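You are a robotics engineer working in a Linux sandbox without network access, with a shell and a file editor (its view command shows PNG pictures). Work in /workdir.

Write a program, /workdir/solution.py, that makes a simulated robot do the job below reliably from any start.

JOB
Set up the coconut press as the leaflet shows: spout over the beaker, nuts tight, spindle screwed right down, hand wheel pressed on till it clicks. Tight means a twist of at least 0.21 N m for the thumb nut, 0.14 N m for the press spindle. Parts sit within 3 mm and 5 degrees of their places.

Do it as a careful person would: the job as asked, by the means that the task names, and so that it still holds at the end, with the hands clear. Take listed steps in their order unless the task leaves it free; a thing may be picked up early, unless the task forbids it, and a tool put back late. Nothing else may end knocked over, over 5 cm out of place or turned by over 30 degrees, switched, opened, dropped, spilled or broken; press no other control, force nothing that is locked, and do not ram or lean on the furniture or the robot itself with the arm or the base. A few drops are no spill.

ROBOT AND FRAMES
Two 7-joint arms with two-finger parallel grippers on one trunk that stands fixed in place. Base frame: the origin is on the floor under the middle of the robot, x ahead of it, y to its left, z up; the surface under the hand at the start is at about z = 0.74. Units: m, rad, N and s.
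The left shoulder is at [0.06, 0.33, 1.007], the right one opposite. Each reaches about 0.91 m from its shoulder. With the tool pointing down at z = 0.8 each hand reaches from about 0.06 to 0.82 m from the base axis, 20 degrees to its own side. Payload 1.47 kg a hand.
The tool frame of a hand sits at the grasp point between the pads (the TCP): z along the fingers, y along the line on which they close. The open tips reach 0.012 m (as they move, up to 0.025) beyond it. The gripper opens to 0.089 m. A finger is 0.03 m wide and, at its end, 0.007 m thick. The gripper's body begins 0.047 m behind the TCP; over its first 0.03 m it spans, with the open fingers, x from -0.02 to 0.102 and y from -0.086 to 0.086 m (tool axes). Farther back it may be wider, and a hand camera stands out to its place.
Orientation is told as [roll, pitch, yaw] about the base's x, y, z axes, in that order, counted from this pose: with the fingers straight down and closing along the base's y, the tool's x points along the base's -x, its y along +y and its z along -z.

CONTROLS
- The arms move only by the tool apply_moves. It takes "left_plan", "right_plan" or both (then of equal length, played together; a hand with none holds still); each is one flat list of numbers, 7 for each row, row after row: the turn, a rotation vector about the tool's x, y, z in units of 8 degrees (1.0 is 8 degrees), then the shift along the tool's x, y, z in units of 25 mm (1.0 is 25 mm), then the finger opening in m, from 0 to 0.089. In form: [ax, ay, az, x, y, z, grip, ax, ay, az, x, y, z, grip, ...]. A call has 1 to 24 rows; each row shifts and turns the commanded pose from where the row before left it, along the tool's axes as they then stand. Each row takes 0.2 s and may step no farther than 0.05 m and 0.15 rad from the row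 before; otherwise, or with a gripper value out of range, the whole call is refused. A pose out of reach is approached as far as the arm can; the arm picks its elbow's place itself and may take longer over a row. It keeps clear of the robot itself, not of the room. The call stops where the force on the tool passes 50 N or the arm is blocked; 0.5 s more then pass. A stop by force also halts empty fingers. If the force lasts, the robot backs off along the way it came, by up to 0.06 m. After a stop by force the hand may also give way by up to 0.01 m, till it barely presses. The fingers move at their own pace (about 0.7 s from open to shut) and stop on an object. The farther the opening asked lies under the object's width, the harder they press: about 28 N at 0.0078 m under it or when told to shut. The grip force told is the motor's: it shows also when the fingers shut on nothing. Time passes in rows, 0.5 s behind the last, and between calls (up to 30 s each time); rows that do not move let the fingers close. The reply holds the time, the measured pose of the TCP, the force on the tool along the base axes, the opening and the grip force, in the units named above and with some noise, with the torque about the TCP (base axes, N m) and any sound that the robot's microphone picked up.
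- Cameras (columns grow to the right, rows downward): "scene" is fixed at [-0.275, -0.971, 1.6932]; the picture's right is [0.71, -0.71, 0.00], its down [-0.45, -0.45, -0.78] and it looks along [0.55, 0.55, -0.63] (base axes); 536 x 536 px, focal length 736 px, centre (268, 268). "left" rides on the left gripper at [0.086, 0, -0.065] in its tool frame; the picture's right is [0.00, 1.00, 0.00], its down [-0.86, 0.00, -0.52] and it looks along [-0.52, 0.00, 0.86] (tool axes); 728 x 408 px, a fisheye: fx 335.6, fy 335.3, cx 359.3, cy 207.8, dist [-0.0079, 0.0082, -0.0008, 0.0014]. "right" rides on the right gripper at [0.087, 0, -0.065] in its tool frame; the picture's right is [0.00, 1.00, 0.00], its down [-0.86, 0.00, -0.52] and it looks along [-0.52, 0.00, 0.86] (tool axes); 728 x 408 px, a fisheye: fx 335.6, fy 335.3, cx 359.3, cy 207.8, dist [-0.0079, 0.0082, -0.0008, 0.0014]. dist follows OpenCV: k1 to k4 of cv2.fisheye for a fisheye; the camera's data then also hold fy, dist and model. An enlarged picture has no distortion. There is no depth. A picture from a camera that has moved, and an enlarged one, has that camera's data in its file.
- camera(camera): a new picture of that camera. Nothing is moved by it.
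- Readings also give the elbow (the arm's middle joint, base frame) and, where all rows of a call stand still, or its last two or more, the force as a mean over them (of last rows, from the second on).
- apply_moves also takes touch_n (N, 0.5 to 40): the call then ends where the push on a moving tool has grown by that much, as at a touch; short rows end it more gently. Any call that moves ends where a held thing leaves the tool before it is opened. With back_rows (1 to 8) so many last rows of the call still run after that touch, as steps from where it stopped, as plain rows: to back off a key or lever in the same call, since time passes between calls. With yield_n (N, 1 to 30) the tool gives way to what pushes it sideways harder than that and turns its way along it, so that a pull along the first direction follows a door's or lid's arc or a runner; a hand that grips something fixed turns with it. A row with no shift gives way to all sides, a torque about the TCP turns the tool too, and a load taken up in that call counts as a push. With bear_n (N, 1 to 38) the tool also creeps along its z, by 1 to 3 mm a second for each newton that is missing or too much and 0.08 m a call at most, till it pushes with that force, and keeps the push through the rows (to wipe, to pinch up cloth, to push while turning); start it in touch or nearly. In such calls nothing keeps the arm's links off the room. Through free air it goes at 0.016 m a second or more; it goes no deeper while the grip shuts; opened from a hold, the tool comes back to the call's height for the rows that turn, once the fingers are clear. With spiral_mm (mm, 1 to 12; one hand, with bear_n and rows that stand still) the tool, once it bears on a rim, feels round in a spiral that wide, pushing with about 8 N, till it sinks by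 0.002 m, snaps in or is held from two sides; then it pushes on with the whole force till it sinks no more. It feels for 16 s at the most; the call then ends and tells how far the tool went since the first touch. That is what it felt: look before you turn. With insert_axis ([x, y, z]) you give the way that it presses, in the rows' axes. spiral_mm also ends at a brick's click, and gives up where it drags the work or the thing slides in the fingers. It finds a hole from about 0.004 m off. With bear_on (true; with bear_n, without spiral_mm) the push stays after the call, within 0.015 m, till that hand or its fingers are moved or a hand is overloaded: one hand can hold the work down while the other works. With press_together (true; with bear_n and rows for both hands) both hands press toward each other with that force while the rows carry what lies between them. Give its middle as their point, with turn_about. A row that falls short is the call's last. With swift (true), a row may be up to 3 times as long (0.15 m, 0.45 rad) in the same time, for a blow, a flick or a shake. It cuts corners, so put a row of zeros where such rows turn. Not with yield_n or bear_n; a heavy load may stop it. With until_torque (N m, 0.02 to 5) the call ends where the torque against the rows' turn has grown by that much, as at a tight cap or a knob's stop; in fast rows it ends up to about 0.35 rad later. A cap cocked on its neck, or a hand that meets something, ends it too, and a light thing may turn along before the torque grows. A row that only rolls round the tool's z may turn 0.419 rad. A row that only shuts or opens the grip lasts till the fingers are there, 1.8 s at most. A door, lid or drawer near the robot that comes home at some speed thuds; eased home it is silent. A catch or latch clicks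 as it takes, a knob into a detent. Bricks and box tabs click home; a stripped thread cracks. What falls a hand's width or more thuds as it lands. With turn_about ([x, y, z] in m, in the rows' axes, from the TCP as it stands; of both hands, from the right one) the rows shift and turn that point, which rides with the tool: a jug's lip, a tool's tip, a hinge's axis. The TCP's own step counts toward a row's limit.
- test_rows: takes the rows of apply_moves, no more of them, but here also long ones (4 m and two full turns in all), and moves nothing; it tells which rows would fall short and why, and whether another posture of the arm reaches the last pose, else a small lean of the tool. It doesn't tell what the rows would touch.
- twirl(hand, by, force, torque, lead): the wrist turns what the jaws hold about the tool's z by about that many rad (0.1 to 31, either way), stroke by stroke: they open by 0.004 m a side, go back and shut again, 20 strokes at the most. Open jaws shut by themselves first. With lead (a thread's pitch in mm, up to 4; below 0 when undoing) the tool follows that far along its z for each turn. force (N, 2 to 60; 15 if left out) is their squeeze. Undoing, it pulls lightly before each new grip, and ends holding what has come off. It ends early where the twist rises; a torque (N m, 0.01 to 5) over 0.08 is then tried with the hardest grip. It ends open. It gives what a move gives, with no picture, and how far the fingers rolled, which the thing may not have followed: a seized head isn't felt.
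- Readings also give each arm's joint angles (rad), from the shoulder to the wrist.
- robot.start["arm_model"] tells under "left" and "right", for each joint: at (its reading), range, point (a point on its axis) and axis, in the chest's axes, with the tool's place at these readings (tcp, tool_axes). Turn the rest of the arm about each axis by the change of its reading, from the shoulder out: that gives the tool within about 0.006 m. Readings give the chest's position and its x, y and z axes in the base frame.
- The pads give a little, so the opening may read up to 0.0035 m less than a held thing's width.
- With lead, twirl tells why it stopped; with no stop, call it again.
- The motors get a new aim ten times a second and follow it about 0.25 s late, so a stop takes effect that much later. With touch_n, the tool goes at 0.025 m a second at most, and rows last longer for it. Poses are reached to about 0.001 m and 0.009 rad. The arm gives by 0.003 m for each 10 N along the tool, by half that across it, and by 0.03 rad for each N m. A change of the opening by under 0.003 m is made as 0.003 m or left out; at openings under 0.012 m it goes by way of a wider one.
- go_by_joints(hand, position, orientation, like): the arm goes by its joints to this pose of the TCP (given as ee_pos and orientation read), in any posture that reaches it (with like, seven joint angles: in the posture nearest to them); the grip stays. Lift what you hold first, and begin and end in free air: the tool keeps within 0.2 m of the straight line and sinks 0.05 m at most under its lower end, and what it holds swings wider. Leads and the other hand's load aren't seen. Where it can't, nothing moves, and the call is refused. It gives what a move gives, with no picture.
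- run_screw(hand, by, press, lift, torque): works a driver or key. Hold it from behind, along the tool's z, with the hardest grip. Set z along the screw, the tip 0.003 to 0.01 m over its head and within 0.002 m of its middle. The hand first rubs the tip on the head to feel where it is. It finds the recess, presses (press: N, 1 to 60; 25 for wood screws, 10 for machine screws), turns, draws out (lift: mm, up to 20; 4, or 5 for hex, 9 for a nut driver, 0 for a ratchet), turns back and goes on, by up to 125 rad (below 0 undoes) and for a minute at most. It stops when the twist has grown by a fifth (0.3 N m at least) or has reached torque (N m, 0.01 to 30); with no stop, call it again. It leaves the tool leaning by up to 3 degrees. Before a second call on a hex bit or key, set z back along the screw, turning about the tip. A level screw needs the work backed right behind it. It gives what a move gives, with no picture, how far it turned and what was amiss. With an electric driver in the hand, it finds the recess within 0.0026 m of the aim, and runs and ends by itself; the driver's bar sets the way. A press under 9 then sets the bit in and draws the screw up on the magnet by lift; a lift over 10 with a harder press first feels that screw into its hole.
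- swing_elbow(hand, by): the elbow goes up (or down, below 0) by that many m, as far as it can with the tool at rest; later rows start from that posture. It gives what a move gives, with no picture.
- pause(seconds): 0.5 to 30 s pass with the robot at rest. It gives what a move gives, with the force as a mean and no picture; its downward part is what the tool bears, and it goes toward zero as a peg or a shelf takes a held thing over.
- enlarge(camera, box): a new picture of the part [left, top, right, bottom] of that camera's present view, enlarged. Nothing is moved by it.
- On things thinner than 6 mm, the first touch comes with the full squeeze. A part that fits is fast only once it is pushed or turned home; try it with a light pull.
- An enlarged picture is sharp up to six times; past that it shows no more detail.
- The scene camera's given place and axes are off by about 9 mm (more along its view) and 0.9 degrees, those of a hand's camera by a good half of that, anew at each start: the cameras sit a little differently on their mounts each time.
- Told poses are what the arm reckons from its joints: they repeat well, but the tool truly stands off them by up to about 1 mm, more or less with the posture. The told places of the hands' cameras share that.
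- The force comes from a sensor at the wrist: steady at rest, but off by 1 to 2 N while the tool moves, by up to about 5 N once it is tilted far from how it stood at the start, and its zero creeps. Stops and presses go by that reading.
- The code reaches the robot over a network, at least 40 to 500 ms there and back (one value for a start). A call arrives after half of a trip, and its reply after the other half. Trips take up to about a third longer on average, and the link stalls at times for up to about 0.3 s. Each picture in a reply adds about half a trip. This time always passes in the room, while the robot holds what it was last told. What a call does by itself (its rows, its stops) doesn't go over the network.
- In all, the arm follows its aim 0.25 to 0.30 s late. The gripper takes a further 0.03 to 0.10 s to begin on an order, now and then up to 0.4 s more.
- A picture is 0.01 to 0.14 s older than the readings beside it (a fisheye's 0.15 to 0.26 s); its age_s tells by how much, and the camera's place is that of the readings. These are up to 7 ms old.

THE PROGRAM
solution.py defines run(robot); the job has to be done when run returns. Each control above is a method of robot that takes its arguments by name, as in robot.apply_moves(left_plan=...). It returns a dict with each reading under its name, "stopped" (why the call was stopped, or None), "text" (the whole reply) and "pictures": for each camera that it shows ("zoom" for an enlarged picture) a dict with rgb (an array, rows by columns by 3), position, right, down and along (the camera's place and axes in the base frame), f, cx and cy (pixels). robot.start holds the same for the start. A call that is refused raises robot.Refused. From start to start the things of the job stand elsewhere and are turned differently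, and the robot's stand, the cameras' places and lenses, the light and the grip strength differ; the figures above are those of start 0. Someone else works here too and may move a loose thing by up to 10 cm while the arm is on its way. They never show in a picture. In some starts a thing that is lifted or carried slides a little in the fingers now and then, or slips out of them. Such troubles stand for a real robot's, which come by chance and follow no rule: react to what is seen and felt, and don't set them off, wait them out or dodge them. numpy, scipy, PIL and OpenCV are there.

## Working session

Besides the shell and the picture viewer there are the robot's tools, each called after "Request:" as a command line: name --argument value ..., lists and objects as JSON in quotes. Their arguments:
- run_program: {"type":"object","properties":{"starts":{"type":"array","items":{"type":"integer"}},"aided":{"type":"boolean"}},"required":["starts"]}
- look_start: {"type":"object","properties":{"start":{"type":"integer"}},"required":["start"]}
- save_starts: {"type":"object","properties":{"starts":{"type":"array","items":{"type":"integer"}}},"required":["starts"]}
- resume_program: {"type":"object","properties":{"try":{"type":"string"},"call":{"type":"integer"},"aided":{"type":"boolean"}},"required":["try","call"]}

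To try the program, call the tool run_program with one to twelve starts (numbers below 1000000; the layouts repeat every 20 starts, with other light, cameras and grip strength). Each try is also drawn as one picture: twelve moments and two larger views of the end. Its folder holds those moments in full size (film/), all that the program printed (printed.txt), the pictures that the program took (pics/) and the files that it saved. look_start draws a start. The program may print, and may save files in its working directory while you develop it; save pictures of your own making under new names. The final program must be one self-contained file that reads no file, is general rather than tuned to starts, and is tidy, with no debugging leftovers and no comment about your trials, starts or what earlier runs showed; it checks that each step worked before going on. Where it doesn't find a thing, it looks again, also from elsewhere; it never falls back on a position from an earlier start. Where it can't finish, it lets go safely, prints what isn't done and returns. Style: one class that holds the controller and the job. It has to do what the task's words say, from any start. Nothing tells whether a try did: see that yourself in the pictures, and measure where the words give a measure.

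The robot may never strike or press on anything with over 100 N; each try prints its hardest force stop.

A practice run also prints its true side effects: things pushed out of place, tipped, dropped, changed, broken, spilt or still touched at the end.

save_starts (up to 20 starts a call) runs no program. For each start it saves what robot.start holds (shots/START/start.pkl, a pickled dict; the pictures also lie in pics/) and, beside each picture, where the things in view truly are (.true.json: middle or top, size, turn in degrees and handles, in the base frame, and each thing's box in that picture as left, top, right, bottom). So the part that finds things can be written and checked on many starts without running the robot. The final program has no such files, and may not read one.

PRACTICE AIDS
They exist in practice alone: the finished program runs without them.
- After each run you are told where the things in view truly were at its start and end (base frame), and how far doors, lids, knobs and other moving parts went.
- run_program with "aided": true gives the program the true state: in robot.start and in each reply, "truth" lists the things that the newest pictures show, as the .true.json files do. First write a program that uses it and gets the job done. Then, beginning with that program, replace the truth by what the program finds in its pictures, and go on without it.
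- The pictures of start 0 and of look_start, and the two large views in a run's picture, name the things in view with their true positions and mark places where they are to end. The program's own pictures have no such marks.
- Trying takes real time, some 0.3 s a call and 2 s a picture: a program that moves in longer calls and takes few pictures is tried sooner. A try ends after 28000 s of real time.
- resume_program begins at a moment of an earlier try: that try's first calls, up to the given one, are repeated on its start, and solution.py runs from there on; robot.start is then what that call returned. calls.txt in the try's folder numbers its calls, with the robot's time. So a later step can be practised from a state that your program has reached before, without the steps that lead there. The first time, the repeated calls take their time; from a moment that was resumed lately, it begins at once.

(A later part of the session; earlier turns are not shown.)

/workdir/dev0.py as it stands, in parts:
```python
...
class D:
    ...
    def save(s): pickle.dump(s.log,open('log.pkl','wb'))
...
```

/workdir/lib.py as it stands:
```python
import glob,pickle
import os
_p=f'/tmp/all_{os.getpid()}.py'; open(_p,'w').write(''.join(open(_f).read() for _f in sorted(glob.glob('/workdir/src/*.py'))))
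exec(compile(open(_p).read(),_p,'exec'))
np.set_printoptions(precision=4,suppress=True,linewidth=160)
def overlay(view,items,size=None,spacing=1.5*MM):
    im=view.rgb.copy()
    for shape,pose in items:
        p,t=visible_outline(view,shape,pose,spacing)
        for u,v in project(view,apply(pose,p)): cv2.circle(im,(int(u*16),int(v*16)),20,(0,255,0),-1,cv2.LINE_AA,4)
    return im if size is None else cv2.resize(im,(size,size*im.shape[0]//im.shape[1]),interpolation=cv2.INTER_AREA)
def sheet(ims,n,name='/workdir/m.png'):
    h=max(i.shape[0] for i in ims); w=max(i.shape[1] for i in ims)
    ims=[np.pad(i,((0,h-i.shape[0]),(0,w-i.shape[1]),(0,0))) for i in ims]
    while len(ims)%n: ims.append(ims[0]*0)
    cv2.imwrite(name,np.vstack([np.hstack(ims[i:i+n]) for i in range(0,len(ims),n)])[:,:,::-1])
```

```bash
cd /workdir && cat src/g_plan.py src/h_job.py
```

```text
    # ----------------------------------------------------------------------- planning

    def in_press(self, name, pose):
        return np.linalg.norm((pose - self.seat(name))[:3, 3]) < 0.025

    def best_spin(self, name, pose, hand, grasp):
        """The least strain with which a hand can hold a part at a pose, and the spin for it."""
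        arm, part, seated = self.arms[hand], PARTS[name], self.in_press(name, pose)
        solids = self.solids(name, "basket" if name == "cake" and seated else None)
        gap = grasp.release if seated else grasp.opening
        load, best = placed(shape_of(name)[:3], inverse(grasp.pose)), (np.inf, None)
        for spin in part.spins:
            tool = pose @ spin @ grasp.pose
            if tilt_of(tool) < 180 - MOST_LEAN:
                continue
            empty = [tool, tool @ shift(z=-0.035), *column(arm, backed_off(arm, tool))]
            laden = column(arm, raised(tool, part.free) if seated else lifted(tool))
            worst = sum(3 for other in self.shunned if np.linalg.norm(tool - other) < 0.5)
            for stops, held in ((empty, []), (laden[::2], load)):
                for stop in stops:
                    if worst < best[0]:
                        worst = max(worst, strain(arm, stop, gap, solids, held))
            if worst < best[0]:
                best = worst, spin
        return best

    def best_move(self, name, source, goal, known, more_grasps=()):
        """The easiest way for one hand to bring a part from one pose to another, if any."""
        def end(pose, hand, grasp):
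            key = pose.tobytes(), hand, id(grasp)
            if key not in known:
                known[key] = self.best_spin(name, pose, hand, grasp)
            return known[key]

        best = SimpleNamespace(cost=np.inf)
        for grasp, hand in itertools.product([*PARTS[name].grasps, *more_grasps], HANDS):
            cost = grasp.cost + 0.1 * (hand != self.hand)
            for pose in (goal, source) if self.in_press(name, goal) else (source, goal):
                cost += end(pose, hand, grasp)[0] if cost < best.cost else 0
            if cost < best.cost:
                best = SimpleNamespace(cost=cost, hand=hand, grasp=grasp, goal=goal,
                                       take=end(source, hand, grasp)[1],
                                       give=end(goal, hand, grasp)[1])
        return best

    def free_places(self, name, near, tilt=0):
        """Poses in which a part could rest on a bare part of the table, the handiest first."""
        shape, solids = shape_of(name), self.solids(name)
        tilt = LYING if name == "spindle" else tilt
        spots = np.array([(x, y, TABLE_Z + 5 * MM) for x, y in GRID[:, ::3, ::3].reshape(2, -1).T
                          if self.is_on_table(x, y)])
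        merits = (np.minimum(distance_to(solids, spots), 0.11) - 0.2 * np.abs(spots[:, 0] - 0.47)
                  - 0.1 * np.linalg.norm(spots[:, :2] - near[:2, 3], axis=1))
        for _ in range(10):
            spot = spots[merits.argmax()]
            merits[np.linalg.norm(spots - spot, axis=1) < 0.06] = -np.inf
            for place in ways_to_rest(kind(name), standing(*spot[:2]), tilt, 45):
                if clearance(placed(shape, place), solids) > 0.01:
                    yield place

    def plan_righting(self, name):
        """A move that puts a fallen part down upright, or nearer to it, or with more room."""
        source, known, ways = self.poses[name], {}, FALLEN_GRASPS.get(kind(name), [])
        resting = RESTING_TILTS[kind(name)]
        tilts = 0, 55 if name in ("bar", "plate") else 30, *resting[1:]
        for tilt, hover in itertools.product(tilts, (0, 4 * MM)):
            if tilt < tilt_of(source) + (20 if tilt in resting else -20):
                moves = (self.best_move(name, source, raised(place, hover), known, ways)
                         for place in self.free_places(name, source, tilt))
                moves = list(itertools.islice((move for move in moves if move.cost < np.inf), 3))
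                if moves:
                    return min(moves, key=lambda move: move.cost)
        raise Trouble(f"the {name} has fallen so that no hand can right it")

    def plan(self, name):
        """The next move of a part: to its seat, or to a place from which that is much easier."""
        source, seat, known = self.poses[name], self.seat(name), {}
        if name != "spindle" and tilt_of(source) > 25:
            return self.plan_righting(name)
        best = self.best_move(name, source, seat, known)
        least = best.cost - RELAY_COST
        for index, place in enumerate(self.free_places(name, source) if least > 1 else []):
            if index >= 16 and np.isfinite(least):
                break
            onward = self.best_move(name, place, seat, known)
            if onward.cost < least:
                move = self.best_move(name, source, place, known)
                if move.cost + onward.cost < least:
                    best, least = move, move.cost + onward.cost
        if np.isinf(least):
            raise Trouble(f"the {name} lies where no hand can take it")
        return best

    # ------------------------------------------------------------- picking and placing

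    def reach_for(self, name, aim):
        """Brings the open fingers around a part, correcting the aim by sight on the way."""
        self.travel(backed_off(self.arm, aim()))
        score = self.measure(name, self.look_at(name), 10 * MM)
        self.move(aim() @ shift(z=-0.05), aim(), step=5 * MM, touch_n=TOUCH)
        if not self.has_reached(aim(), 2 * MM):
            self.shunned.append(aim())
            raise Trouble(f"the fingers didn't get around the {name}")
        if self.state["stopped"]:
            self.go(raised(self.arm.aim, MM))
        self.measure(name, self.look_at(name), least=score / 2)

    def pick(self, name, move):
        def aim():
            return self.poses[name] @ move.take @ grasp.pose

        grasp, seated = move.grasp, self.in_press(name, self.poses[name])
        self.use(move.hand)
        self.set_grip(grasp.release if seated else grasp.opening)
        self.reach_for(name, aim)
        offset = (inverse(self.tool) @ aim())[:3, 3] * [1, 0, 1]
        self.set_grip(grasp.squeeze)
        self.load = SimpleNamespace(name=name, grasp=grasp, source=self.poses.pop(name),
                                    hold=shift(*offset) @ inverse(grasp.pose))
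        taken = self.arm.aim
        lift = raised(taken, PARTS[name].free if seated else 5 * MM)
        caught = self.is_holding() or name == "cake"  # The soft cake reads true only once lifted.
        if not (caught and self.move(lift, step=5 * MM, touch_n=3 * TOUCH) and self.is_holding()):
            self.release()
            raise Trouble(f"the {name} doesn't come up with the fingers")
        if not seated:
            self.go(lifted(taken), step=0.015)

    def sink(self, goal):
        """Lowers the load as long as it gives; returns how far above the goal it came to rest."""
        while True:
            before = self.tool[2, 3]
            free = self.move(raised(goal, -1.5 * MM), step=3 * MM, touch_n=TOUCH)
            if not self.is_holding():
                raise Trouble(f"the {self.load.name} slipped out")
            height = self.tool[2, 3] - goal[2, 3]
            if free or height < SEATED or before - self.tool[2, 3] < 1.5 * MM:
                return height
            goal = at_height(self.tool, goal[2, 3])

    def insert(self, name, move):
        """Brings the load down into its seat, feeling around where it comes to rest too high."""
        def aim():
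            return seat @ move.give @ inverse(self.load.hold)

        part, seat = PARTS[name], self.seat(name)
        self.travel(raised(aim(), part.free + 0.012))
        for span in (5 * MM, 2 * MM):
            seat = self.sight_seat(name, span)
            self.go(raised(aim(), part.free), step=5 * MM)
        if name == "cake":
            return self.lower_cake(aim())
        height = self.sink(raised(aim(), 2 * MM * (name == "plate")))
        for offset in SEARCH:
            if height < SEATED:
                return None
            self.go(raised(self.arm.aim, 3 * MM))
            self.measure_hold(self.look(self.carried(self.tool)))
            goal = shift(offset.real, offset.imag) @ aim()
            self.go(at_height(goal, self.arm.aim[2, 3]))
            height = self.sink(goal)
        self.go(raised(aim(), part.free))
        raise Trouble(f"the {name} doesn't go into its place")

    def lower_cake(self, goal):
        """Lowers the cake as deep into the basket as the fingers can open there."""
        deepest = self.poses["basket"][2, 3] + 51 * MM + tip_reach(self.load.grasp.width)
        goal = at_height(goal, max(goal[2, 3], deepest))
        self.move(goal, step=4 * MM, touch_n=TOUCH)
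        if self.tool[2, 3] - goal[2, 3] > 6 * MM:
            raise Trouble("the cake doesn't go into the basket")

    def release(self):
        """Opens the fingers and draws them back; in the basket they first come off its wall."""
        load, self.load = self.load, None
        self.poses[load.name] = self.tool @ load.hold
        self.set_grip(load.grasp.release)
        if load.name == "cake":
            self.set_grip(load.grasp.width if self.in_press("cake", self.poses["cake"]) else OPEN)
        self.withdraw()

    def withdraw(self):
        self.go(self.arm.aim @ shift(z=-0.03), backed_off(self.arm, self.arm.aim), step=8 * MM,
                within=np.inf)

    def lay_down(self, place):
        """Puts the load on a bare place on the table."""
        goal = place @ inverse(self.load.hold)
        self.travel(lifted(goal))
        self.move(raised(goal, 5 * MM), raised(goal, -MM), step=4 * MM, touch_n=TOUCH)
        self.release()

    def free_hand(self):
        """After a trouble: puts down what the hand still holds and gets clear."""
        if self.load and self.is_gripping():
            name, grasp, source = self.load.name, self.load.grasp, self.load.source
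            up = column(self.arm, self.arm.aim, self.arm.aim[2, 3] + PARTS[name].free)
            if not self.move(*up, step=5 * MM, touch_n=3 * TOUCH):
                return self.release()
            back = [] if self.in_press(name, source) else [source]
            for place in itertools.chain(back, self.free_places(name, self.tool)):
                cost, spin = self.best_spin(name, place, self.hand, grasp)
                if np.isfinite(cost):
                    return self.lay_down(place @ spin)
            raise Trouble(f"there is no room to put the {name} down")
        if self.load:
            return self.release()
        if self.is_gripping():
            self.set_grip(min(OPEN, self.reading("finger_gap") + 0.012))
        self.withdraw()

    def hover_over(self, name):
        """Brings the finger tips just over a part's top; returns the pose in which they touch."""
        pose, tips = self.poses[name], ON_TOP[name]
        strains = {hand: self.best_spin(name, pose, hand, tips) for hand in HANDS}
        self.use(min(HANDS, key=lambda hand: strains[hand][0] + (hand != self.hand)))
        if np.isinf(strains[self.hand][0]):
            raise Trouble(f"no hand gets at the {name}")
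        top = pose @ strains[self.hand][1] @ tips.pose
        self.set_grip(tips.opening)
        self.travel(backed_off(self.arm, top))
        self.move(raised(top, 0.02), raised(top, 3 * MM), step=4 * MM, touch_n=TOUCH)
        return top

    def press_home(self):
        """Pushes on the middle of the wheel, harder each time, till it clicks."""
        self.hover_over("wheel")
        self.move(raised(self.arm.aim, -0.012), step=2 * MM, touch_n=TOUCH)
        for force in (14, 22, 30, 36, 40):
            if self.move(raised(self.arm.aim, -0.036), step=1.6 * MM, touch_n=force):
                self.move(raised(self.arm.aim, 0.036), step=4 * MM)
            if "snap" in self.heard or "click" in self.heard:
                return self.withdraw()
        raise Trouble("the wheel doesn't click")

    def centre_cake(self):
        """Slides the cake to the middle of the basket with the finger tips lightly on its top."""
        top = self.hover_over("cake")
        unloaded, felt = self.reading("force")[2], 0
        while felt < 2 and self.tool[2, 3] > top[2, 3] - 8 * MM:
            self.go(raised(self.arm.aim, -0.4 * MM))
            felt += self.reading("force")[2] > unloaded + 2
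        offset = (self.seat("cake") - self.poses["cake"])[:2, 3]
        self.go(shift(*offset) @ self.arm.aim, step=0.5 * MM)
        self.withdraw()

    def place(self, name):
        """Brings a part into its seat, by way of the table if it has to be taken anew."""
        for _ in range(MOVES):
            if apart(self.poses[name], self.seat(name)) < 0.025 and self.is_seated(name):
                return
            if name in self.unsure:
                self.find_again(name)
            self.unsure.add(name)
            if name == "cake" and self.in_press(name, self.poses[name]):
                self.centre_cake()
                continue
            move = self.plan(name)
            self.pick(name, move)
            if self.in_press(name, move.goal):
                self.insert(name, move)
                self.release()
            else:
                self.lay_down(move.goal @ move.give)
        raise Trouble(f"the {name} doesn't stay in its place")

    # ----------------------------------------------------------------------- screwing

    def plan_strokes(self, name):
        """The hand, grasp, first yaw and length of the longest free stroke around a thread."""
        thread, centre = PARTS[name].thread, shift(*self.poses[name][:3, 3])
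        solids, best = self.solids(name), SimpleNamespace(merit=0)
        for grasp, hand in itertools.product(thread.grasps, HANDS):
            arm = self.arms[hand]
            yaws = bearing(arm, centre[:3, 3]) + np.arange(135, -136, -15) * DEG
            strains = [max(strain(arm, raised(centre, z) @ turn(z=yaw) @ grasp.pose,
                                  grasp.release, solids) for z in (0.02, -thread.travel))
                       for yaw in yaws]
            for first, last in itertools.combinations(range(len(yaws)), 2):
                cost = max(strains[first:last + 1]) + 3 * grasp.cost + 0.3 * (hand != self.hand)
                if (last - first) / (3 + cost) > best.merit:
                    best = SimpleNamespace(merit=(last - first) / (3 + cost), hand=hand,
                                           grasp=grasp, yaw=yaws[first],
                                           angle=yaws[first] - yaws[last])
        if not best.merit:
            raise Trouble(f"no hand can turn the {name}")
        return best

    def twist(self, grasp, angle, pitch=0.0, **options):
        """Turns the hand clockwise about the gripped part's axis, following a thread's pitch."""
        row = 0.14 if lean(grasp.pose) > DEG else 0.3 if pitch else 0.4
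        axis = self.arm.aim @ inverse(grasp.pose)
        angles = np.linspace(0, angle, int(np.ceil(abs(angle) / row)) + 2)[1:]
        return self.follow([axis @ standing(0, 0, -pitch * by / (2 * np.pi), -by) @ grasp.pose
                            for by in angles], **options)

    def torque_about(self, name):
        lever = (self.tool - self.poses[name])[:3, 3]
        return (self.reading("moment") + np.cross(lever, self.reading("force")))[2]

    def tighten(self, name, strokes, unloaded):
        """Turns on in small steps and tells whether the twist got well over the one asked."""
        thread, torques = PARTS[name].thread, [0, 0]
        for _ in range(min(14, int(strokes.angle / 0.08))):
            self.twist(strokes.grasp, 0.08, thread.pitch / 2)
            torques.append(self.torque_about(name) - unloaded)
            if np.mean(torques[-3:]) > 1.35 * thread.torque:
                break
        return sorted(torques)[-2] > 1.15 * thread.torque

    def screw(self, name):
        """Turns a part down its thread, stroke by stroke, till it is tight."""
        def first_grip():
            x, y, z = *self.poses[name][:2, 3], top - min(sunk, thread.travel)
            return standing(x, y, z, strokes.yaw) @ grasp.pose

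        thread, strokes = PARTS[name].thread, self.plan_strokes(name)
        grasp, top, stiff = strokes.grasp, self.seat(name)[2, 3], False
        sunk, advance = top - self.poses[name][2, 3], thread.pitch * strokes.angle / (2 * np.pi)
        self.use(strokes.hand)
        self.set_grip(grasp.opening)
        self.reach_for(name, first_grip)
        while sunk < 1.5 * thread.travel + 4 * advance:
            self.go(first_grip())
            unloaded, start = self.torque_about(name), self.arm.aim
            self.set_grip(grasp.squeeze)
            if stiff and self.tighten(name, strokes, unloaded):
                self.set_grip(grasp.opening)
                self.withdraw()
                if (self.is_seated(name, thread.travel)
                        and self.poses[name][2, 3] < top - thread.travel + SEATED):
                    return
                raise Trouble(f"the {name} is tight but not down")
            stiff = not stiff and not self.twist(grasp, strokes.angle, thread.pitch,
                                                 until_torque=0.6 * thread.torque)
            sunk += advance
            self.set_grip(grasp.release)
            rolls = [split_pose(self.arm, pose)[5] for pose in (self.arm.aim, start)]
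            self.twist(grasp, rolls[0] - rolls[1])
        raise Trouble(f"the {name} doesn't get tight")

    # ------------------------------------------------------------------------ the job

    def get_ready(self):
        for self.hand in reversed(HANDS):
            self.follow([at_height(self.tool, z) for z in np.linspace(self.tool[2, 3], REST_Z, 6)])
            self.straighten()
        for x in SURVEY_LINES[:-1]:
            try:
                return self.take_stock(x)
            except Trouble as trouble:
                print(f"Looking again: {trouble}.")
        self.take_stock(SURVEY_LINES[-1])

    def fit(self, name):
        """Puts a part in its place and makes it fast, starting anew when something goes wrong."""
        self.shunned, self.heard = [], ""
        for attempt in range(ATTEMPTS):
            try:
                if attempt:
                    self.free_hand()
                    self.rest()
                    self.look_around(name)
                self.place(name)
                if name in ("pan", "basket"):
                    self.note_offset(name)
                if PARTS[name].thread:
                    self.screw(name)
                if name == "wheel":
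                    self.press_home()
                return self.fitted.append(name)
            except (Trouble, self.robot.Refused) as trouble:
                print(f"Trouble with the {name}: {trouble}.")
        raise DeadEnd(f"the {name} could not be fitted")

    def set_up(self):
        try:
            self.get_ready()
            for name in PARTS:
                self.fit(name)
            print("The press is set up.")
        except (Trouble, DeadEnd, self.robot.Refused) as reason:
            missing = ", ".join(name for name in PARTS if name not in self.fitted)
            print(f"Stopped: {reason}. Not done: {missing}.")
        try:
            self.free_hand()
            self.rest()
        except (Trouble, self.robot.Refused) as trouble:
            print(f"The {self.hand} hand could not be brought clear: {trouble}.")


def run(robot):
    CoconutPress(robot).set_up()
```

```bash
cd /workdir && cat t4.py && cat dev_log.py && cat rl.py && ls runs | tail -40 && cat runs/041_start223/printed.txt | tail -30
```

```text
from rl import *
R=Run('041_start223'); ks=sorted(R.snap); last=R.snap[[k for k in ks if k>67][0]]
for k in ks[:6]: R.snap[k]['corr']=last['corr']
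views=[R.get(k).view for k in ks[:6]]
base=R.snap[[k for k in ks if k<=67][-1]]['poses']['base']
S=placed(SHAPES['base'],base)+placed(SHAPES['leaflet'],find_leaflet(views)); V=behind(views,S); shape=SHAPES['pan']; ims=[]
for g in ring_centres(V,shape,0,6):
    near=showing(V,g); p,s=refine(near,'pan',best_nearby(near,shape,[g],4*MM,2*MM)); print(g[:2,3],p[:2,3],heading(p)/DEG,s)
    if not ims: ims=[overlay(v,[(shape,p)],728,3*MM) for v in near[:2]]
t=standing(.568,.196,yaw=98*DEG)@shift(y=.015); print(t[:2,3],settle(showing(V,t),shape,t,LEVEL)[1])
sheet(ims,2)


import pickle,time,traceback
np.set_printoptions(precision=1,suppress=True,linewidth=200)
T0=time.time(); LOG=open('log.txt','w'); TRUTH={}; SNAP={}
def say(*a): print(*a,file=LOG,flush=True)
CENTRE={'base':(0,-.0313,.098),'pan':(0,-.015,.013),'beaker':(0,0,.0205),'basket':(0,0,.031),'cake':(0,0,.024),'plate':(0,0,.019),'bar':(0,0,.0105),'nut':(0,0,.008),'spindle':(0,0,.0365),'wheel':(0,0,.016),'holder':(0,0,.015)}
def terr(name,pose):
    T=[t for t in TRUTH.get('now',[]) if t['name'].split()[-1]==kind(name)]
    if not T or kind(name) not in CENTRE: return f'at {(pose[:3,3]-[0,0,.74])*1000} lean {lean(pose)/DEG:.1f}'
    c=apply(pose,CENTRE[kind(name)]); t=min(T,key=lambda t:np.linalg.norm(c-t['centre']))
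    y=f" yaw {wrap(heading(pose)-t['yaw']*DEG)/DEG:.1f}" if name in('pan','base') else ''
    return f"err {(c-t['centre'])*1000} lean {lean(pose)/DEG:.1f}/{t['tilt']}{y} true {t['centre']}"
class Spy:
    def __init__(s,robot): s.r=robot; s.start=robot.start; s.Refused=robot.Refused; s.n=0; s.t=0
    def __getattr__(s,name):
        def call(**k):
            r=getattr(s.r,name)(**k); s.n+=1; s.t=r.get('time_s',s.t)
            h=k.get('hand') or ('left' if 'left_plan' in k else 'right' if 'right_plan' in k else None)
            o={a:(round(b,3) if isinstance(b,float) else b) for a,b in k.items() if a not in('left_plan','right_plan','hand','like','position','orientation')}
            if h:
                x={a:b for a,b in r.items() if not a.startswith(('left','right','chest','text','pictures','truth','time_s','stopped ')) and b is not None}
                say(f"  #{s.n} t{s.t:.0f} {name[:5]} {h[0]} {o or ''} p",np.array(r[h+'_ee_pos'])*1000-[0,0,740],'o',r[h+'_orientation'],'F',r[h+'_force'],'M',r[h+'_moment'],'g',round(r[h+'_finger_gap']*1000,1),r[h+'_finger_force'],'J',np.array(r[h+'_joint angles']),x or '')
            elif name!='pause':
                say(f"  #{s.n} {name} {o}"); TRUTH['now']=r.get('truth') or []
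                j=s.job; SNAP[s.n]=dict(hand=j.hand,tool=j.tool,gap=float(j.reading('finger_gap')),poses=dict(j.poses),load=j.load and SimpleNamespace(**vars(j.load)),corr={h:j.arms[h].correction for h in HANDS},truth=TRUTH['now'],table=j.table,fitted=list(j.fitted))
            return r
        return call
def traced(fn,before=None,after=None):
    def call(j,*a,**k):
        if before: say(f'#{j.robot.n} t{j.robot.t:.0f}/{time.time()-T0:.0f} >',fn.__name__,before(j,*a,**k))
        t=time.process_time()
        try: r=fn(j,*a,**k)
        except (Trouble,DeadEnd) as e:
            say(f'#{j.robot.n} !!',fn.__name__,e); raise
        if after: say(f'#{j.robot.n} <',fn.__name__,after(j,r,*a,**k),f'({time.process_time()-t:.1f}s)')
        return r
    setattr(CoconutPress,fn.__name__,call)
C_=CoconutPress
for f_ in (C_.place,C_.screw,C_.find_again): traced(f_,lambda j,n,*a,**k:n)
traced(C_.free_hand,lambda j:'')
traced(C_.take_stock,lambda j,x:x)
traced(C_.calibrate_camera,None,lambda j,r:f"{j.hand} {r[:3,3]*1000} {rotation_vector(r)*1000} "+terr('base',j.poses['base']))
traced(C_.measure,None,lambda j,r,n,*a,**k:f'{n} {r:.2f} '+terr(n,j.poses[n]))
traced(C_.measure_hold,None,lambda j,r,*a:f"{j.load.name} {r:.2f} slid {(j.load.hold-inverse(j.load.grasp.pose))[:3,3]*1000} {rotation_vector(j.load.hold@j.load.grasp.pose)/DEG} "+terr(j.load.name,j.tool@j.load.hold))
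traced(C_.is_seated,None,lambda j,r,n,*a:f"{n} {r} off {(j.poses[n]-j.seat(n))[:3,3]*1000} {FITS[-2:]} "+terr(n,j.poses[n]))
traced(C_.inspect,None,lambda j,r,n,s:f"{r[1]:.2f} at {s[:2,3]*1000} "+(f"tilt {tilt_of(r[0]):.0f} "+terr(n,r[0]) if r[1] else ''))
traced(C_.look_around,lambda j,n:n,lambda j,r,n:terr('base',j.poses['base']))
traced(C_.centre_cake,lambda j:'')
traced(C_.press_home,lambda j:'')
FOUND=[]
def find_fallen(*a,_f=find_fallen):
    r=_f(*a); FOUND.append(round(r[1],2)); return r
def find_spindle(*a,_f=find_spindle):
    r=_f(*a); FOUND.append(round(r[1],2)); return r
def find_standing(v,w,_f=find_standing):
    r=_f(v,w)
    if r[1]<.45: say('weak',w,round(r[1],2))
    return r
traced(C_.plan,None,lambda j,r,n:f"{n} {r.hand} grasp {[g is r.grasp for g in PARTS[n].grasps+FALLEN_GRASPS.get(kind(n),[])].index(True)} cost {r.cost:.2f} take {heading(r.take)/DEG:.0f} give {heading(r.give)/DEG:.0f} {'' if j.in_press(n,r.goal) else 'RELAY '+str(r.goal[:3,3]*1000)+str(round(tilt_of(r.goal)))}")
traced(C_.plan_strokes,None,lambda j,r,n:f"{n} {r.hand} pitch {lean(r.grasp.pose)/DEG:.0f} angle {r.angle:.1f}")
traced(C_.sink,None,lambda j,r,*a:f'{r*1000:.1f}')
traced(C_.tighten,None,lambda j,r,*a:f'{r}')
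FITS=[]
def settle(*a,_f=settle,**k):
    p,s=_f(*a,**k); FITS.append(f'{s:.2f} z{p[2,3]*1000-740:.1f} l{lean(p)/DEG:.1f}'); return p,s
def calibrate(*a,_f=calibrate):
    r=_f(*a); say('calib score',round(r[2],3)); return r
def run(robot):
    spy=Spy(robot); spy.job=j=CoconutPress(spy)
    try: j.set_up()
    except Exception: say(traceback.format_exc()); print(traceback.format_exc()[-400:])
    pickle.dump(SNAP,open('snap.pkl','wb'))
from lib import *
import json,time
from PIL import Image
class Run:
    def __init__(s,name):
        s.dir=glob.glob(f'/workdir/runs/{name}')[0]; s.snap=pickle.load(open(s.dir+'/snap.pkl','rb'))
        fs=sorted([f for f in glob.glob(s.dir+'/pics/*.png') if '/000_' not in f],key=lambda f:int(f.split('/')[-1].split('_')[0]))
        assert len(fs)==len(s.snap),(len(fs),len(s.snap))
        s.file=dict(zip(sorted(s.snap),fs))
    def get(s,n):
        n=max(k for k in s.snap if k<=n); d=SimpleNamespace(**s.snap[n]); f=s.file[n]
        p=json.load(open(f[:-4]+'.json')); p['rgb']=np.array(Image.open(f).convert('RGB'))
        d.view=make_view(p,camera_pose(p)@d.corr[d.hand],placed(fingers(d.gap),d.tool)); d.file=f; d.n=n
        d.solids=lambda *w:[x for k,q in d.poses.items() if k not in w for x in placed(shape_of(k),q)]
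        return d
CENTRE={'base':(0,-.0313,.098),'pan':(0,-.015,.013),'beaker':(0,0,.0205),'basket':(0,0,.031),'cake':(0,0,.024),'plate':(0,0,.019),'bar':(0,0,.0105),'nut':(0,0,.008),'spindle':(0,0,.0365),'wheel':(0,0,.016),'holder':(0,0,.015)}
def truth_of(d,name,pose):
    T=[t for t in d.truth if t['name'].split()[-1]==kind(name)]
    c=apply(pose,CENTRE[kind(name)]); return min(T,key=lambda t:np.linalg.norm(c-t['centre'])) if T else None
def terr(d,name,pose):
    t=truth_of(d,name,pose)
    if t is None: return np.full(5,np.nan)
    return np.round(np.r_[(apply(pose,CENTRE[kind(name)])-t['centre'])*1000,wrap(heading(pose)-t['yaw']*DEG)/DEG,lean(pose)/DEG],1)
037_start126
037_start18
037_start2
038_start109
038_start18
038_start2
039_start200
039_start201
039_start202
039_start203
039_start204
039_start205
039_start206
039_start207
039_start208
039_start209
040_start203
040_start207
040_start210
040_start211
040_start212
040_start213
040_start214
040_start215
040_start216
040_start217
040_start218
040_start219
041_start220
041_start221
041_start222
041_start223
041_start224
041_start225
041_start226
041_start227
041_start228
041_start229
041_start231
041_start235
Looking again: the pan was not found.
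Stopped: it found no way there; nothing moved. Not done: beaker, pan, basket, cake, plate, bar, first nut, second nut, spindle, wheel.
```

```bash
cd /workdir && cat > ex1.py <<'E'
import glob,numpy as np
from PIL import Image
for d in sorted(glob.glob('runs/0[34][901]_start*')):
    out=[]
    for h in ('left','right'):
        fs=sorted(glob.glob(d+f'/pics/*_{h}.png'))[1:4]
        if not fs: continue
        a=np.array([np.array(Image.open(f).convert('RGB')) for f in fs])
        out.append(f"{h} med {np.median(a.reshape(-1,3),0)} sat {(a.min(-1)>=250).mean():.2f} any {(a.max(-1)>=250).mean():.2f}")
    if out: print(d[5:],' | '.join(out))
E
python ex1.py; ls runs/041_start223/pics | head -50; grep -v '^  #' runs/041_start223/log.txt; tail -12 runs/041_start223/log.txt | cut -c1-260
```

```text
039_start200 left med [162. 159. 138.] sat 0.01 any 0.02 | right med [196. 185. 170.] sat 0.00 any 0.05
039_start201 left med [173. 153. 136.] sat 0.00 any 0.00 | right med [200. 172. 151.] sat 0.00 any 0.05
039_start202 left med [167. 153. 136.] sat 0.01 any 0.01 | right med [183. 171. 152.] sat 0.00 any 0.02
039_start203 left med [137. 126. 110.] sat 0.00 any 0.00 | right med [168. 155. 140.] sat 0.00 any 0.00
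039_start204 left med [144. 132. 114.] sat 0.00 any 0.00 | right med [149. 142. 129.] sat 0.00 any 0.00
039_start205 left med [156. 134. 121.] sat 0.00 any 0.00 | right med [168. 155. 138.] sat 0.00 any 0.00
039_start206 left med [151. 134. 111.] sat 0.00 any 0.00 | right med [176. 164. 140.] sat 0.00 any 0.00
039_start207 left med [203. 181. 163.] sat 0.05 any 0.17 | right med [195. 193. 181.] sat 0.00 any 0.01
039_start208 left med [144. 136. 124.] sat 0.00 any 0.00 | right med [158. 153. 139.] sat 0.00 any 0.00
039_start209 left med [147. 142. 130.] sat 0.01 any 0.01 | right med [165. 147. 128.] sat 0.00 any 0.00
040_start203 left med [137. 126. 109.] sat 0.00 any 0.00 | right med [168. 154. 140.] sat 0.00 any 0.00
040_start207 left med [203. 181. 163.] sat 0.05 any 0.17 | right med [195. 193. 181.] sat 0.00 any 0.01
040_start210 left med [146. 141. 131.] sat 0.00 any 0.00 | right med [167. 163. 146.] sat 0.00 any 0.00
040_start211 left med [140. 126. 105.] sat 0.00 any 0.00 | right med [154. 144. 130.] sat 0.00 any 0.00
040_start212 left med [159. 146. 130.] sat 0.00 any 0.00 | right med [184. 168. 146.] sat 0.00 any 0.02
040_start213 left med [135. 123. 109.] sat 0.01 any 0.01 | right med [159. 149. 132.] sat 0.00 any 0.00
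040_start214 left med [156. 136. 120.] sat 0.01 any 0.01 | right med [157. 140. 116.] sat 0.00 any 0.00
040_start215 left med [163. 154. 141.] sat 0.00 any 0.01 | right med [178. 162. 144.] sat 0.00 any 0.01
040_start216 left med [171. 148. 129.] sat 0.00 any 0.01 | right med [164. 147. 132.] sat 0.00 any 0.00
040_start217 left med [138. 127. 106.] sat 0.00 any 0.00 | right med [136. 134. 118.] sat 0.00 any 0.00
040_start218 left med [152. 144. 132.] sat 0.00 any 0.00 | right med [185. 177. 161.] sat 0.00 any 0.01
040_start219 left med [124. 117. 112.] sat 0.00 any 0.00 | right med [147. 141. 132.] sat 0.00 any 0.00
041_start220 left med [146. 148. 136.] sat 0.01 any 0.01 | right med [152. 145. 134.] sat 0.00 any 0.00
041_start221 left med [148. 135. 125.] sat 0.01 any 0.01 | right med [149. 144. 133.] sat 0.00 any 0.00
041_start222 left med [164. 158. 143.] sat 0.01 any 0.01 | right med [161. 153. 136.] sat 0.00 any 0.00
041_start223 left med [247. 238. 226.] sat 0.44 any 0.49 | right med [147. 144. 135.] sat 0.00 any 0.00
041_start224 left med [128. 122. 116.] sat 0.00 any 0.00 | right med [154. 151. 141.] sat 0.00 any 0.00
041_start225 left med [165. 157. 143.] sat 0.00 any 0.01 | right med [177. 168. 152.] sat 0.00 any 0.00
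041_start226 left med [155. 139. 123.] sat 0.00 any 0.00 | right med [187. 162. 143.] sat 0.00 any 0.03
041_start227 left med [183. 169. 152.] sat 0.01 any 0.02 | right med [181. 171. 157.] sat 0.00 any 0.00
041_start228 left med [128. 127. 118.] sat 0.00 any 0.00 | right med [135. 127. 117.] sat 0.00 any 0.00
041_start229 left med [151. 134. 121.] sat 0.00 any 0.01 | right med [155. 141. 122.] sat 0.00 any 0.00
041_start231 left med [164. 150. 132.] sat 0.01 any 0.03 | right med [172. 159. 140.] sat 0.00 any 0.00
041_start235 left med [137. 126. 110.] sat 0.00 any 0.00 | right med [161. 147. 129.] sat 0.00 any 0.00
000_left.json
000_left.png
000_right.json
000_right.png
000_scene.json
000_scene.png
011_left.json
011_left.png
016_left.json
016_left.png
021_left.json
021_left.png
030_right.json
030_right.png
035_right.json
035_right.png
040_right.json
040_right.png
045_zoom.json
045_zoom.png
050_zoom.json
050_zoom.png
055_zoom.json
055_zoom.png
060_zoom.json
060_zoom.png
072_zoom.json
072_zoom.png
077_zoom.json
077_zoom.png
082_zoom.json
082_zoom.png
087_zoom.json
087_zoom.png
095_left.json
095_left.png
100_left.json
100_left.png
104_left.json
104_left.png
113_right.json
113_right.png
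117_right.json
117_right.png
122_right.json
122_right.png
126_zoom.json
126_zoom.png
131_zoom.json
131_zoom.png
#4 t12/6 > take_stock 0.5
calib score 0.651
#47 < calibrate_camera right [-3.6 -4.7 -5.5] [-1.7  9.   4.4] at [597.5 -62.1   0. ] lean 0.0 (2.7s)
calib score 0.635
#67 < calibrate_camera left [-0.6  2.9  3.1] [ -5.2   2.4 -10. ] at [597.6 -61.6   0. ] lean 0.0 (2.7s)
weak pan 0.24
#67 !! take_stock the pan was not found
#67 t124/147 > take_stock 0.4
calib score 0.652
#112 < calibrate_camera right [-0.3  0.2 -0. ] [ 0.6  1.2 -1.5] at [597.7 -62.2   0. ] lean 0.0 (2.5s)
#115 t228/209 > free_hand 
  #110 t215 apply r  p [548.2 -27.5 300.1] o [0.002, -0.003, -0.014] F [0.0, 0.2, 0.2] M [-0.02, -0.01, -0.02] g 88.8 0.0 J [-0.3  1.   1.7  1.3 -1.   1.8 -2. ] 
  #112 enlarge {'camera': 'right', 'box': [184, 28, 525, 369]}
calib score 0.652
#112 < calibrate_camera right [-0.3  0.2 -0. ] [ 0.6  1.2 -1.5] at [597.7 -62.2   0. ] lean 0.0 (2.5s)
  #113 t220 apply r  p [548.  -27.  330.6] o [0.002, -0.002, -0.014] F [0.1, 0.4, 0.1] M [-0.05, 0.0, -0.01] g 88.8 0.0 J [-0.3  0.9  1.7  1.2 -1.   1.8 -2.1] 
  #114 t226 apply r  p [ 397.4 -421.7  329.9] o [0.002, 0.004, -2.89] F [-0.1, 0.2, 0.2] M [-0.03, 0.0, -0.01] g 88.8 0.0 J [-2.   0.9  2.3  2.1 -0.7  1.7  0.2] 
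  #115 t228 apply r  p [ 361.1 -520.2  329.9] o [0.003, 0.002, 2.58] F [-0.2, 0.2, 0.0] M [-0.03, -0.03, 0.0] g 88.8 0.1 J [-2.3  0.9  2.3  2.1 -0.7  1.7  0.7] 
#115 t228/209 > free_hand 
  #116 t231 apply r  p [ 360.6 -520.3  405.1] o [0.003, 0.002, 2.58] F [0.1, 0.3, -0.1] M [-0.05, 0.0, -0.01] g 88.8 0.2 J [-2.3  0.8  2.3  1.9 -0.6  1.8  0.6] 
  #117 t232 apply r  p [ 360.6 -520.3  404.9] o [0.003, 0.002, 2.58] F [0.0, 0.4, 0.0] M [-0.06, -0.01, -0.01] g 88.8 0.1 J [-2.3  0.8  2.3  1.9 -0.6  1.8  0.6] 
  #118 t234 apply r  p [ 360.6 -520.   329.5] o [-0.002, 0.0, 2.58] F [0.2, 0.4, -0.2] M [-0.06, 0.02, 0.0] g 88.8 0.0 J [-2.3  0.9  2.3  2.1 -0.7  1.7  0.7] 
  #119 t238 go_by r  p [ 359.7 -519.7  330. ] o [0.002, 0.002, 2.579] F [0.2, 0.0, 0.0] M [-0.01, 0.02, 0.0] g 88.8 0.1 J [-0.6 -0.4 -0.   2.2 -0.   1.4  0. ] 
```

Request:
save_starts --starts '[1000,1001,1002,1003,1004,1005,1006,1007,1008,1009,1010,1011,1012,1013,1014,1015,1016,1017,1018,1019]'

```text
shots/1000: start.pkl, pics/000_scene.true.json, pics/000_right.true.json, pics/000_left.true.json
shots/1001: start.pkl, pics/000_scene.true.json, pics/000_right.true.json, pics/000_left.true.json
shots/1002: start.pkl, pics/000_scene.true.json, pics/000_right.true.json, pics/000_left.true.json
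shots/1003: start.pkl, pics/000_scene.true.json, pics/000_right.true.json, pics/000_left.true.json
shots/1004: start.pkl, pics/000_scene.true.json, pics/000_right.true.json, pics/000_left.true.json
shots/1005: start.pkl, pics/000_scene.true.json, pics/000_right.true.json, pics/000_left.true.json
shots/1006: start.pkl, pics/000_scene.true.json, pics/000_right.true.json, pics/000_left.true.json
shots/1007: start.pkl, pics/000_scene.true.json, pics/000_right.true.json, pics/000_left.true.json
shots/1008: start.pkl, pics/000_scene.true.json, pics/000_right.true.json, pics/000_left.true.json
shots/1009: start.pkl, pics/000_scene.true.json, pics/000_right.true.json, pics/000_left.true.json
shots/1010: start.pkl, pics/000_scene.true.json, pics/000_right.true.json, pics/000_left.true.json
shots/1011: start.pkl, pics/000_scene.true.json, pics/000_right.true.json, pics/000_left.true.json
shots/1012: start.pkl, pics/000_scene.true.json, pics/000_right.true.json, pics/000_left.true.json
shots/1013: start.pkl, pics/000_scene.true.json, pics/000_right.true.json, pics/000_left.true.json
shots/1014: start.pkl, pics/000_scene.true.json, pics/000_right.true.json, pics/000_left.true.json
shots/1015: start.pkl, pics/000_scene.true.json, pics/000_right.true.json, pics/000_left.true.json
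shots/1016: start.pkl, pics/000_scene.true.json, pics/000_right.true.json, pics/000_left.true.json
shots/1017: start.pkl, pics/000_scene.true.json, pics/000_right.true.json, pics/000_left.true.json
shots/1018: start.pkl, pics/000_scene.true.json, pics/000_right.true.json, pics/000_left.true.json
shots/1019: start.pkl, pics/000_scene.true.json, pics/000_right.true.json, pics/000_left.true.json
```

```bash
cd /workdir && ls shots | head -80; ls shots/1000 shots/1000/pics
```

```text
0
1
10
1000
1001
1002
1003
1004
1005
1006
1007
1008
1009
1010
1011
1012
1013
1014
1015
1016
1017
1018
1019
11
12
13
14
15
16
17
18
19
2
3
4
5
6
7
8
9
shots/1000:
pics
start.pkl

shots/1000/pics:
000_left.json
000_left.png
000_left.true.json
000_right.json
000_right.png
000_right.true.json
000_scene.json
000_scene.png
000_scene.true.json
```

```bash
cd /workdir && cat > ex2.py <<'E'
import glob,numpy as np,sys,cv2
from PIL import Image
rows=[]
for d in sorted(glob.glob('shots/*'),key=lambda s:int(s[6:]))+['runs/041_start223','runs/040_start207']:
    for h in ('left','right'):
        try: a=np.array(Image.open(f'{d}/pics/000_{h}.png').convert('RGB'))
        except Exception: continue
        g=np.float32(a).mean(2); lap=cv2.Laplacian(g,cv2.CV_32F)
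        gr=np.hypot(cv2.Sobel(g,-1,1,0),cv2.Sobel(g,-1,0,1))/8; gb=cv2.GaussianBlur(g,(0,0),1.5); gr2=np.hypot(cv2.Sobel(gb,-1,1,0),cv2.Sobel(gb,-1,0,1))/8
        rows.append((d,h,np.percentile(g,75),(a.min(-1)>=250).mean(),np.median(np.abs(lap)),np.percentile(gr,99)/np.percentile(gr2,99)))
print(len(rows))
for i,n in ((2,'p75'),(3,'sat'),(4,'noise'),(5,'sharp')):
    r=sorted(rows,key=lambda r:r[i]); print(n,np.round(np.percentile([x[i] for x in r],[0,5,25,50,75,95,100]),2)); print('  lo',[(x[0].split('/')[1],x[1][0],round(float(x[i]),2)) for x in r[:6]]); print('  hi',[(x[0].split('/')[1],x[1][0],round(float(x[i]),2)) for x in r[-10:]])
E
python ex2.py
```

```text
84
p75 [149.67 160.55 173.25 187.33 199.58 227.   255.  ]
  lo [('1012', 'l', 149.67), ('18', 'l', 157.67), ('1008', 'l', 159.0), ('1002', 'l', 159.67), ('1018', 'l', 160.0), ('1014', 'l', 163.67)]
  hi [('1007', 'l', 216.67), ('1017', 'l', 221.33), ('9', 'r', 221.67), ('9', 'l', 223.67), ('8', 'l', 227.0), ('8', 'r', 227.0), ('1012', 'r', 232.67), ('040_start207', 'l', 248.0), ('040_start207', 'r', 248.33), ('041_start223', 'l', 255.0)]
sat [0.   0.   0.   0.   0.   0.01 0.56]
  lo [('0', 'r', 0.0), ('1', 'l', 0.0), ('2', 'r', 0.0), ('3', 'l', 0.0), ('3', 'r', 0.0), ('4', 'r', 0.0)]
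  hi [('1017', 'l', 0.0), ('4', 'l', 0.0), ('1012', 'r', 0.01), ('1004', 'l', 0.01), ('1010', 'l', 0.01), ('8', 'r', 0.01), ('8', 'l', 0.03), ('040_start207', 'l', 0.06), ('040_start207', 'r', 0.13), ('041_start223', 'l', 0.56)]
noise [1.67 1.67 2.   2.67 4.   5.33 5.67]
  lo [('7', 'r', 1.67), ('1016', 'r', 1.67), ('18', 'r', 1.67), ('1005', 'r', 1.67), ('3', 'l', 1.67), ('5', 'l', 1.67)]
  hi [('17', 'l', 5.0), ('1007', 'l', 5.0), ('10', 'r', 5.0), ('1017', 'l', 5.33), ('1015', 'l', 5.33), ('1006', 'l', 5.33), ('1009', 'r', 5.33), ('4', 'l', 5.33), ('1018', 'r', 5.33), ('1000', 'r', 5.67)]
sharp [1.47 1.52 1.65 1.76 1.86 2.01 2.08]
  lo [('1016', 'r', 1.47), ('11', 'r', 1.5), ('040_start207', 'r', 1.51), ('1007', 'r', 1.51), ('1002', 'l', 1.52), ('15', 'l', 1.53)]
  hi [('1003', 'l', 1.97), ('1006', 'r', 1.98), ('1005', 'l', 1.98), ('13', 'r', 1.98), ('1011', 'r', 1.99), ('1017', 'l', 2.01), ('1004', 'r', 2.01), ('1008', 'r', 2.02), ('13', 'l', 2.03), ('1015', 'l', 2.08)]
```

Request:
save_starts --starts '[1020,1021,1022,1023,1024,1025,1026,1027,1028,1029,1030,1031,1032,1033,1034,1035,1036,1037,1038,1039]'

```text
start 1020: the simulator could not run this start; take another
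shots/1021: start.pkl, pics/000_scene.true.json, pics/000_right.true.json, pics/000_left.true.json
shots/1022: start.pkl, pics/000_scene.true.json, pics/000_right.true.json, pics/000_left.true.json
shots/1023: start.pkl, pics/000_scene.true.json, pics/000_right.true.json, pics/000_left.true.json
shots/1024: start.pkl, pics/000_scene.true.json, pics/000_right.true.json, pics/000_left.true.json
shots/1025: start.pkl, pics/000_scene.true.json, pics/000_right.true.json, pics/000_left.true.json
shots/1026: start.pkl, pics/000_scene.true.json, pics/000_right.true.json, pics/000_left.true.json
shots/1027: start.pkl, pics/000_scene.true.json, pics/000_right.true.json, pics/000_left.true.json
shots/1028: start.pkl, pics/000_scene.true.json, pics/000_right.true.json, pics/000_left.true.json
shots/1029: start.pkl, pics/000_scene.true.json, pics/000_right.true.json, pics/000_left.true.json
shots/1030: start.pkl, pics/000_scene.true.json, pics/000_right.true.json, pics/000_left.true.json
shots/1031: start.pkl, pics/000_scene.true.json, pics/000_right.true.json, pics/000_left.true.json
shots/1032: start.pkl, pics/000_scene.true.json, pics/000_right.true.json, pics/000_left.true.json
shots/1033: start.pkl, pics/000_scene.true.json, pics/000_right.true.json, pics/000_left.true.json
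shots/1034: start.pkl, pics/000_scene.true.json, pics/000_right.true.json, pics/000_left.true.json
start 1035: the simulator could not run this start; take another
shots/1036: start.pkl, pics/000_scene.true.json, pics/000_right.true.json, pics/000_left.true.json
shots/1037: start.pkl, pics/000_scene.true.json, pics/000_right.true.json, pics/000_left.true.json
shots/1038: start.pkl, pics/000_scene.true.json, pics/000_right.true.json, pics/000_left.true.json
shots/1039: start.pkl, pics/000_scene.true.json, pics/000_right.true.json, pics/000_left.true.json
```

Request:
save_starts --starts '[1043,1063,1083,1103,1123,1143,1163,1183,1047,1067,1087,1107,1048,1068,1088,1108,1049,1069,1089,1109]'

```text
shots/1043: start.pkl, pics/000_scene.true.json, pics/000_right.true.json, pics/000_left.true.json
shots/1063: start.pkl, pics/000_scene.true.json, pics/000_right.true.json, pics/000_left.true.json
shots/1083: start.pkl, pics/000_scene.true.json, pics/000_right.true.json, pics/000_left.true.json
shots/1103: start.pkl, pics/000_scene.true.json, pics/000_right.true.json, pics/000_left.true.json
shots/1123: start.pkl, pics/000_scene.true.json, pics/000_right.true.json, pics/000_left.true.json
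start 1143: the simulator could not run this start; take another
shots/1163: start.pkl, pics/000_scene.true.json, pics/000_right.true.json, pics/000_left.true.json
shots/1183: start.pkl, pics/000_scene.true.json, pics/000_right.true.json, pics/000_left.true.json
shots/1047: start.pkl, pics/000_scene.true.json, pics/000_right.true.json, pics/000_left.true.json
shots/1067: start.pkl, pics/000_scene.true.json, pics/000_right.true.json, pics/000_left.true.json
shots/1087: start.pkl, pics/000_scene.true.json, pics/000_right.true.json, pics/000_left.true.json
shots/1107: start.pkl, pics/000_scene.true.json, pics/000_right.true.json, pics/000_left.true.json
shots/1048: start.pkl, pics/000_scene.true.json, pics/000_right.true.json, pics/000_left.true.json
shots/1068: start.pkl, pics/000_scene.true.json, pics/000_right.true.json, pics/000_left.true.json
shots/1088: start.pkl, pics/000_scene.true.json, pics/000_right.true.json, pics/000_left.true.json
shots/1108: start.pkl, pics/000_scene.true.json, pics/000_right.true.json, pics/000_left.true.json
shots/1049: start.pkl, pics/000_scene.true.json, pics/000_right.true.json, pics/000_left.true.json
shots/1069: start.pkl, pics/000_scene.true.json, pics/000_right.true.json, pics/000_left.true.json
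shots/1089: start.pkl, pics/000_scene.true.json, pics/000_right.true.json, pics/000_left.true.json
shots/1109: start.pkl, pics/000_scene.true.json, pics/000_right.true.json, pics/000_left.true.json
```

```bash
cd /workdir && python ex2.py; cat lib.py | head -40; python - <<'E'
from lib import *
from PIL import Image
ims=[np.array(Image.open(f'runs/041_start223/pics/{n}_left.png').convert('RGB')) for n in ('000','011','016','021')]
Image.fromarray(np.vstack([np.hstack(ims[:2]),np.hstack(ims[2:])])).save('m.png')
E
```

```text
158
p75 [142.33 158.23 172.42 187.33 203.25 230.77 255.  ]
  lo [('1034', 'l', 142.33), ('1049', 'l', 148.0), ('1012', 'l', 149.67), ('1108', 'l', 152.67), ('1067', 'l', 153.0), ('1047', 'r', 156.0)]
  hi [('1088', 'r', 228.0), ('1025', 'r', 230.67), ('1103', 'r', 231.33), ('1012', 'r', 232.67), ('1089', 'r', 237.0), ('1028', 'l', 238.33), ('1107', 'r', 240.0), ('040_start207', 'l', 248.0), ('040_start207', 'r', 248.33), ('041_start223', 'l', 255.0)]
sat [0.   0.   0.   0.   0.   0.01 0.56]
  lo [('0', 'r', 0.0), ('1', 'l', 0.0), ('2', 'r', 0.0), ('3', 'l', 0.0), ('3', 'r', 0.0), ('4', 'r', 0.0)]
  hi [('1088', 'r', 0.01), ('8', 'r', 0.01), ('1030', 'l', 0.01), ('1028', 'l', 0.02), ('8', 'l', 0.03), ('1025', 'r', 0.04), ('1089', 'r', 0.05), ('040_start207', 'l', 0.06), ('040_start207', 'r', 0.13), ('041_start223', 'l', 0.56)]
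noise [1.67 1.67 2.   2.67 4.   5.33 5.67]
  lo [('7', 'r', 1.67), ('1016', 'r', 1.67), ('1038', 'r', 1.67), ('1069', 'r', 1.67), ('18', 'r', 1.67), ('1087', 'r', 1.67)]
  hi [('10', 'r', 5.0), ('1031', 'l', 5.33), ('1017', 'l', 5.33), ('1015', 'l', 5.33), ('1006', 'l', 5.33), ('1009', 'r', 5.33), ('4', 'l', 5.33), ('1018', 'r', 5.33), ('1048', 'r', 5.33), ('1000', 'r', 5.67)]
sharp [1.46 1.53 1.65 1.76 1.85 1.99 2.12]
  lo [('1022', 'r', 1.46), ('1016', 'r', 1.47), ('11', 'r', 1.5), ('1030', 'l', 1.51), ('040_start207', 'r', 1.51), ('1007', 'r', 1.51)]
  hi [('13', 'r', 1.98), ('1011', 'r', 1.99), ('1047', 'l', 2.0), ('1017', 'l', 2.01), ('1004', 'r', 2.01), ('1008', 'r', 2.02), ('13', 'l', 2.03), ('1107', 'r', 2.03), ('1015', 'l', 2.08), ('1068', 'l', 2.12)]
import glob,pickle
import os
_p=f'/tmp/all_{os.getpid()}.py'; open(_p,'w').write(''.join(open(_f).read() for _f in sorted(glob.glob('/workdir/src/*.py'))))
exec(compile(open(_p).read(),_p,'exec'))
np.set_printoptions(precision=4,suppress=True,linewidth=160)
def overlay(view,items,size=None,spacing=1.5*MM):
    im=view.rgb.copy()
    for shape,pose in items:
        p,t=visible_outline(view,shape,pose,spacing)
        for u,v in project(view,apply(pose,p)): cv2.circle(im,(int(u*16),int(v*16)),20,(0,255,0),-1,cv2.LINE_AA,4)
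    return im if size is None else cv2.resize(im,(size,size*im.shape[0]//im.shape[1]),interpolation=cv2.INTER_AREA)
def sheet(ims,n,name='/workdir/m.png'):
    h=max(i.shape[0] for i in ims); w=max(i.shape[1] for i in ims)
    ims=[np.pad(i,((0,h-i.shape[0]),(0,w-i.shape[1]),(0,0))) for i in ims]
    while len(ims)%n: ims.append(ims[0]*0)
    cv2.imwrite(name,np.vstack([np.hstack(ims[i:i+n]) for i in range(0,len(ims),n)])[:,:,::-1])
```

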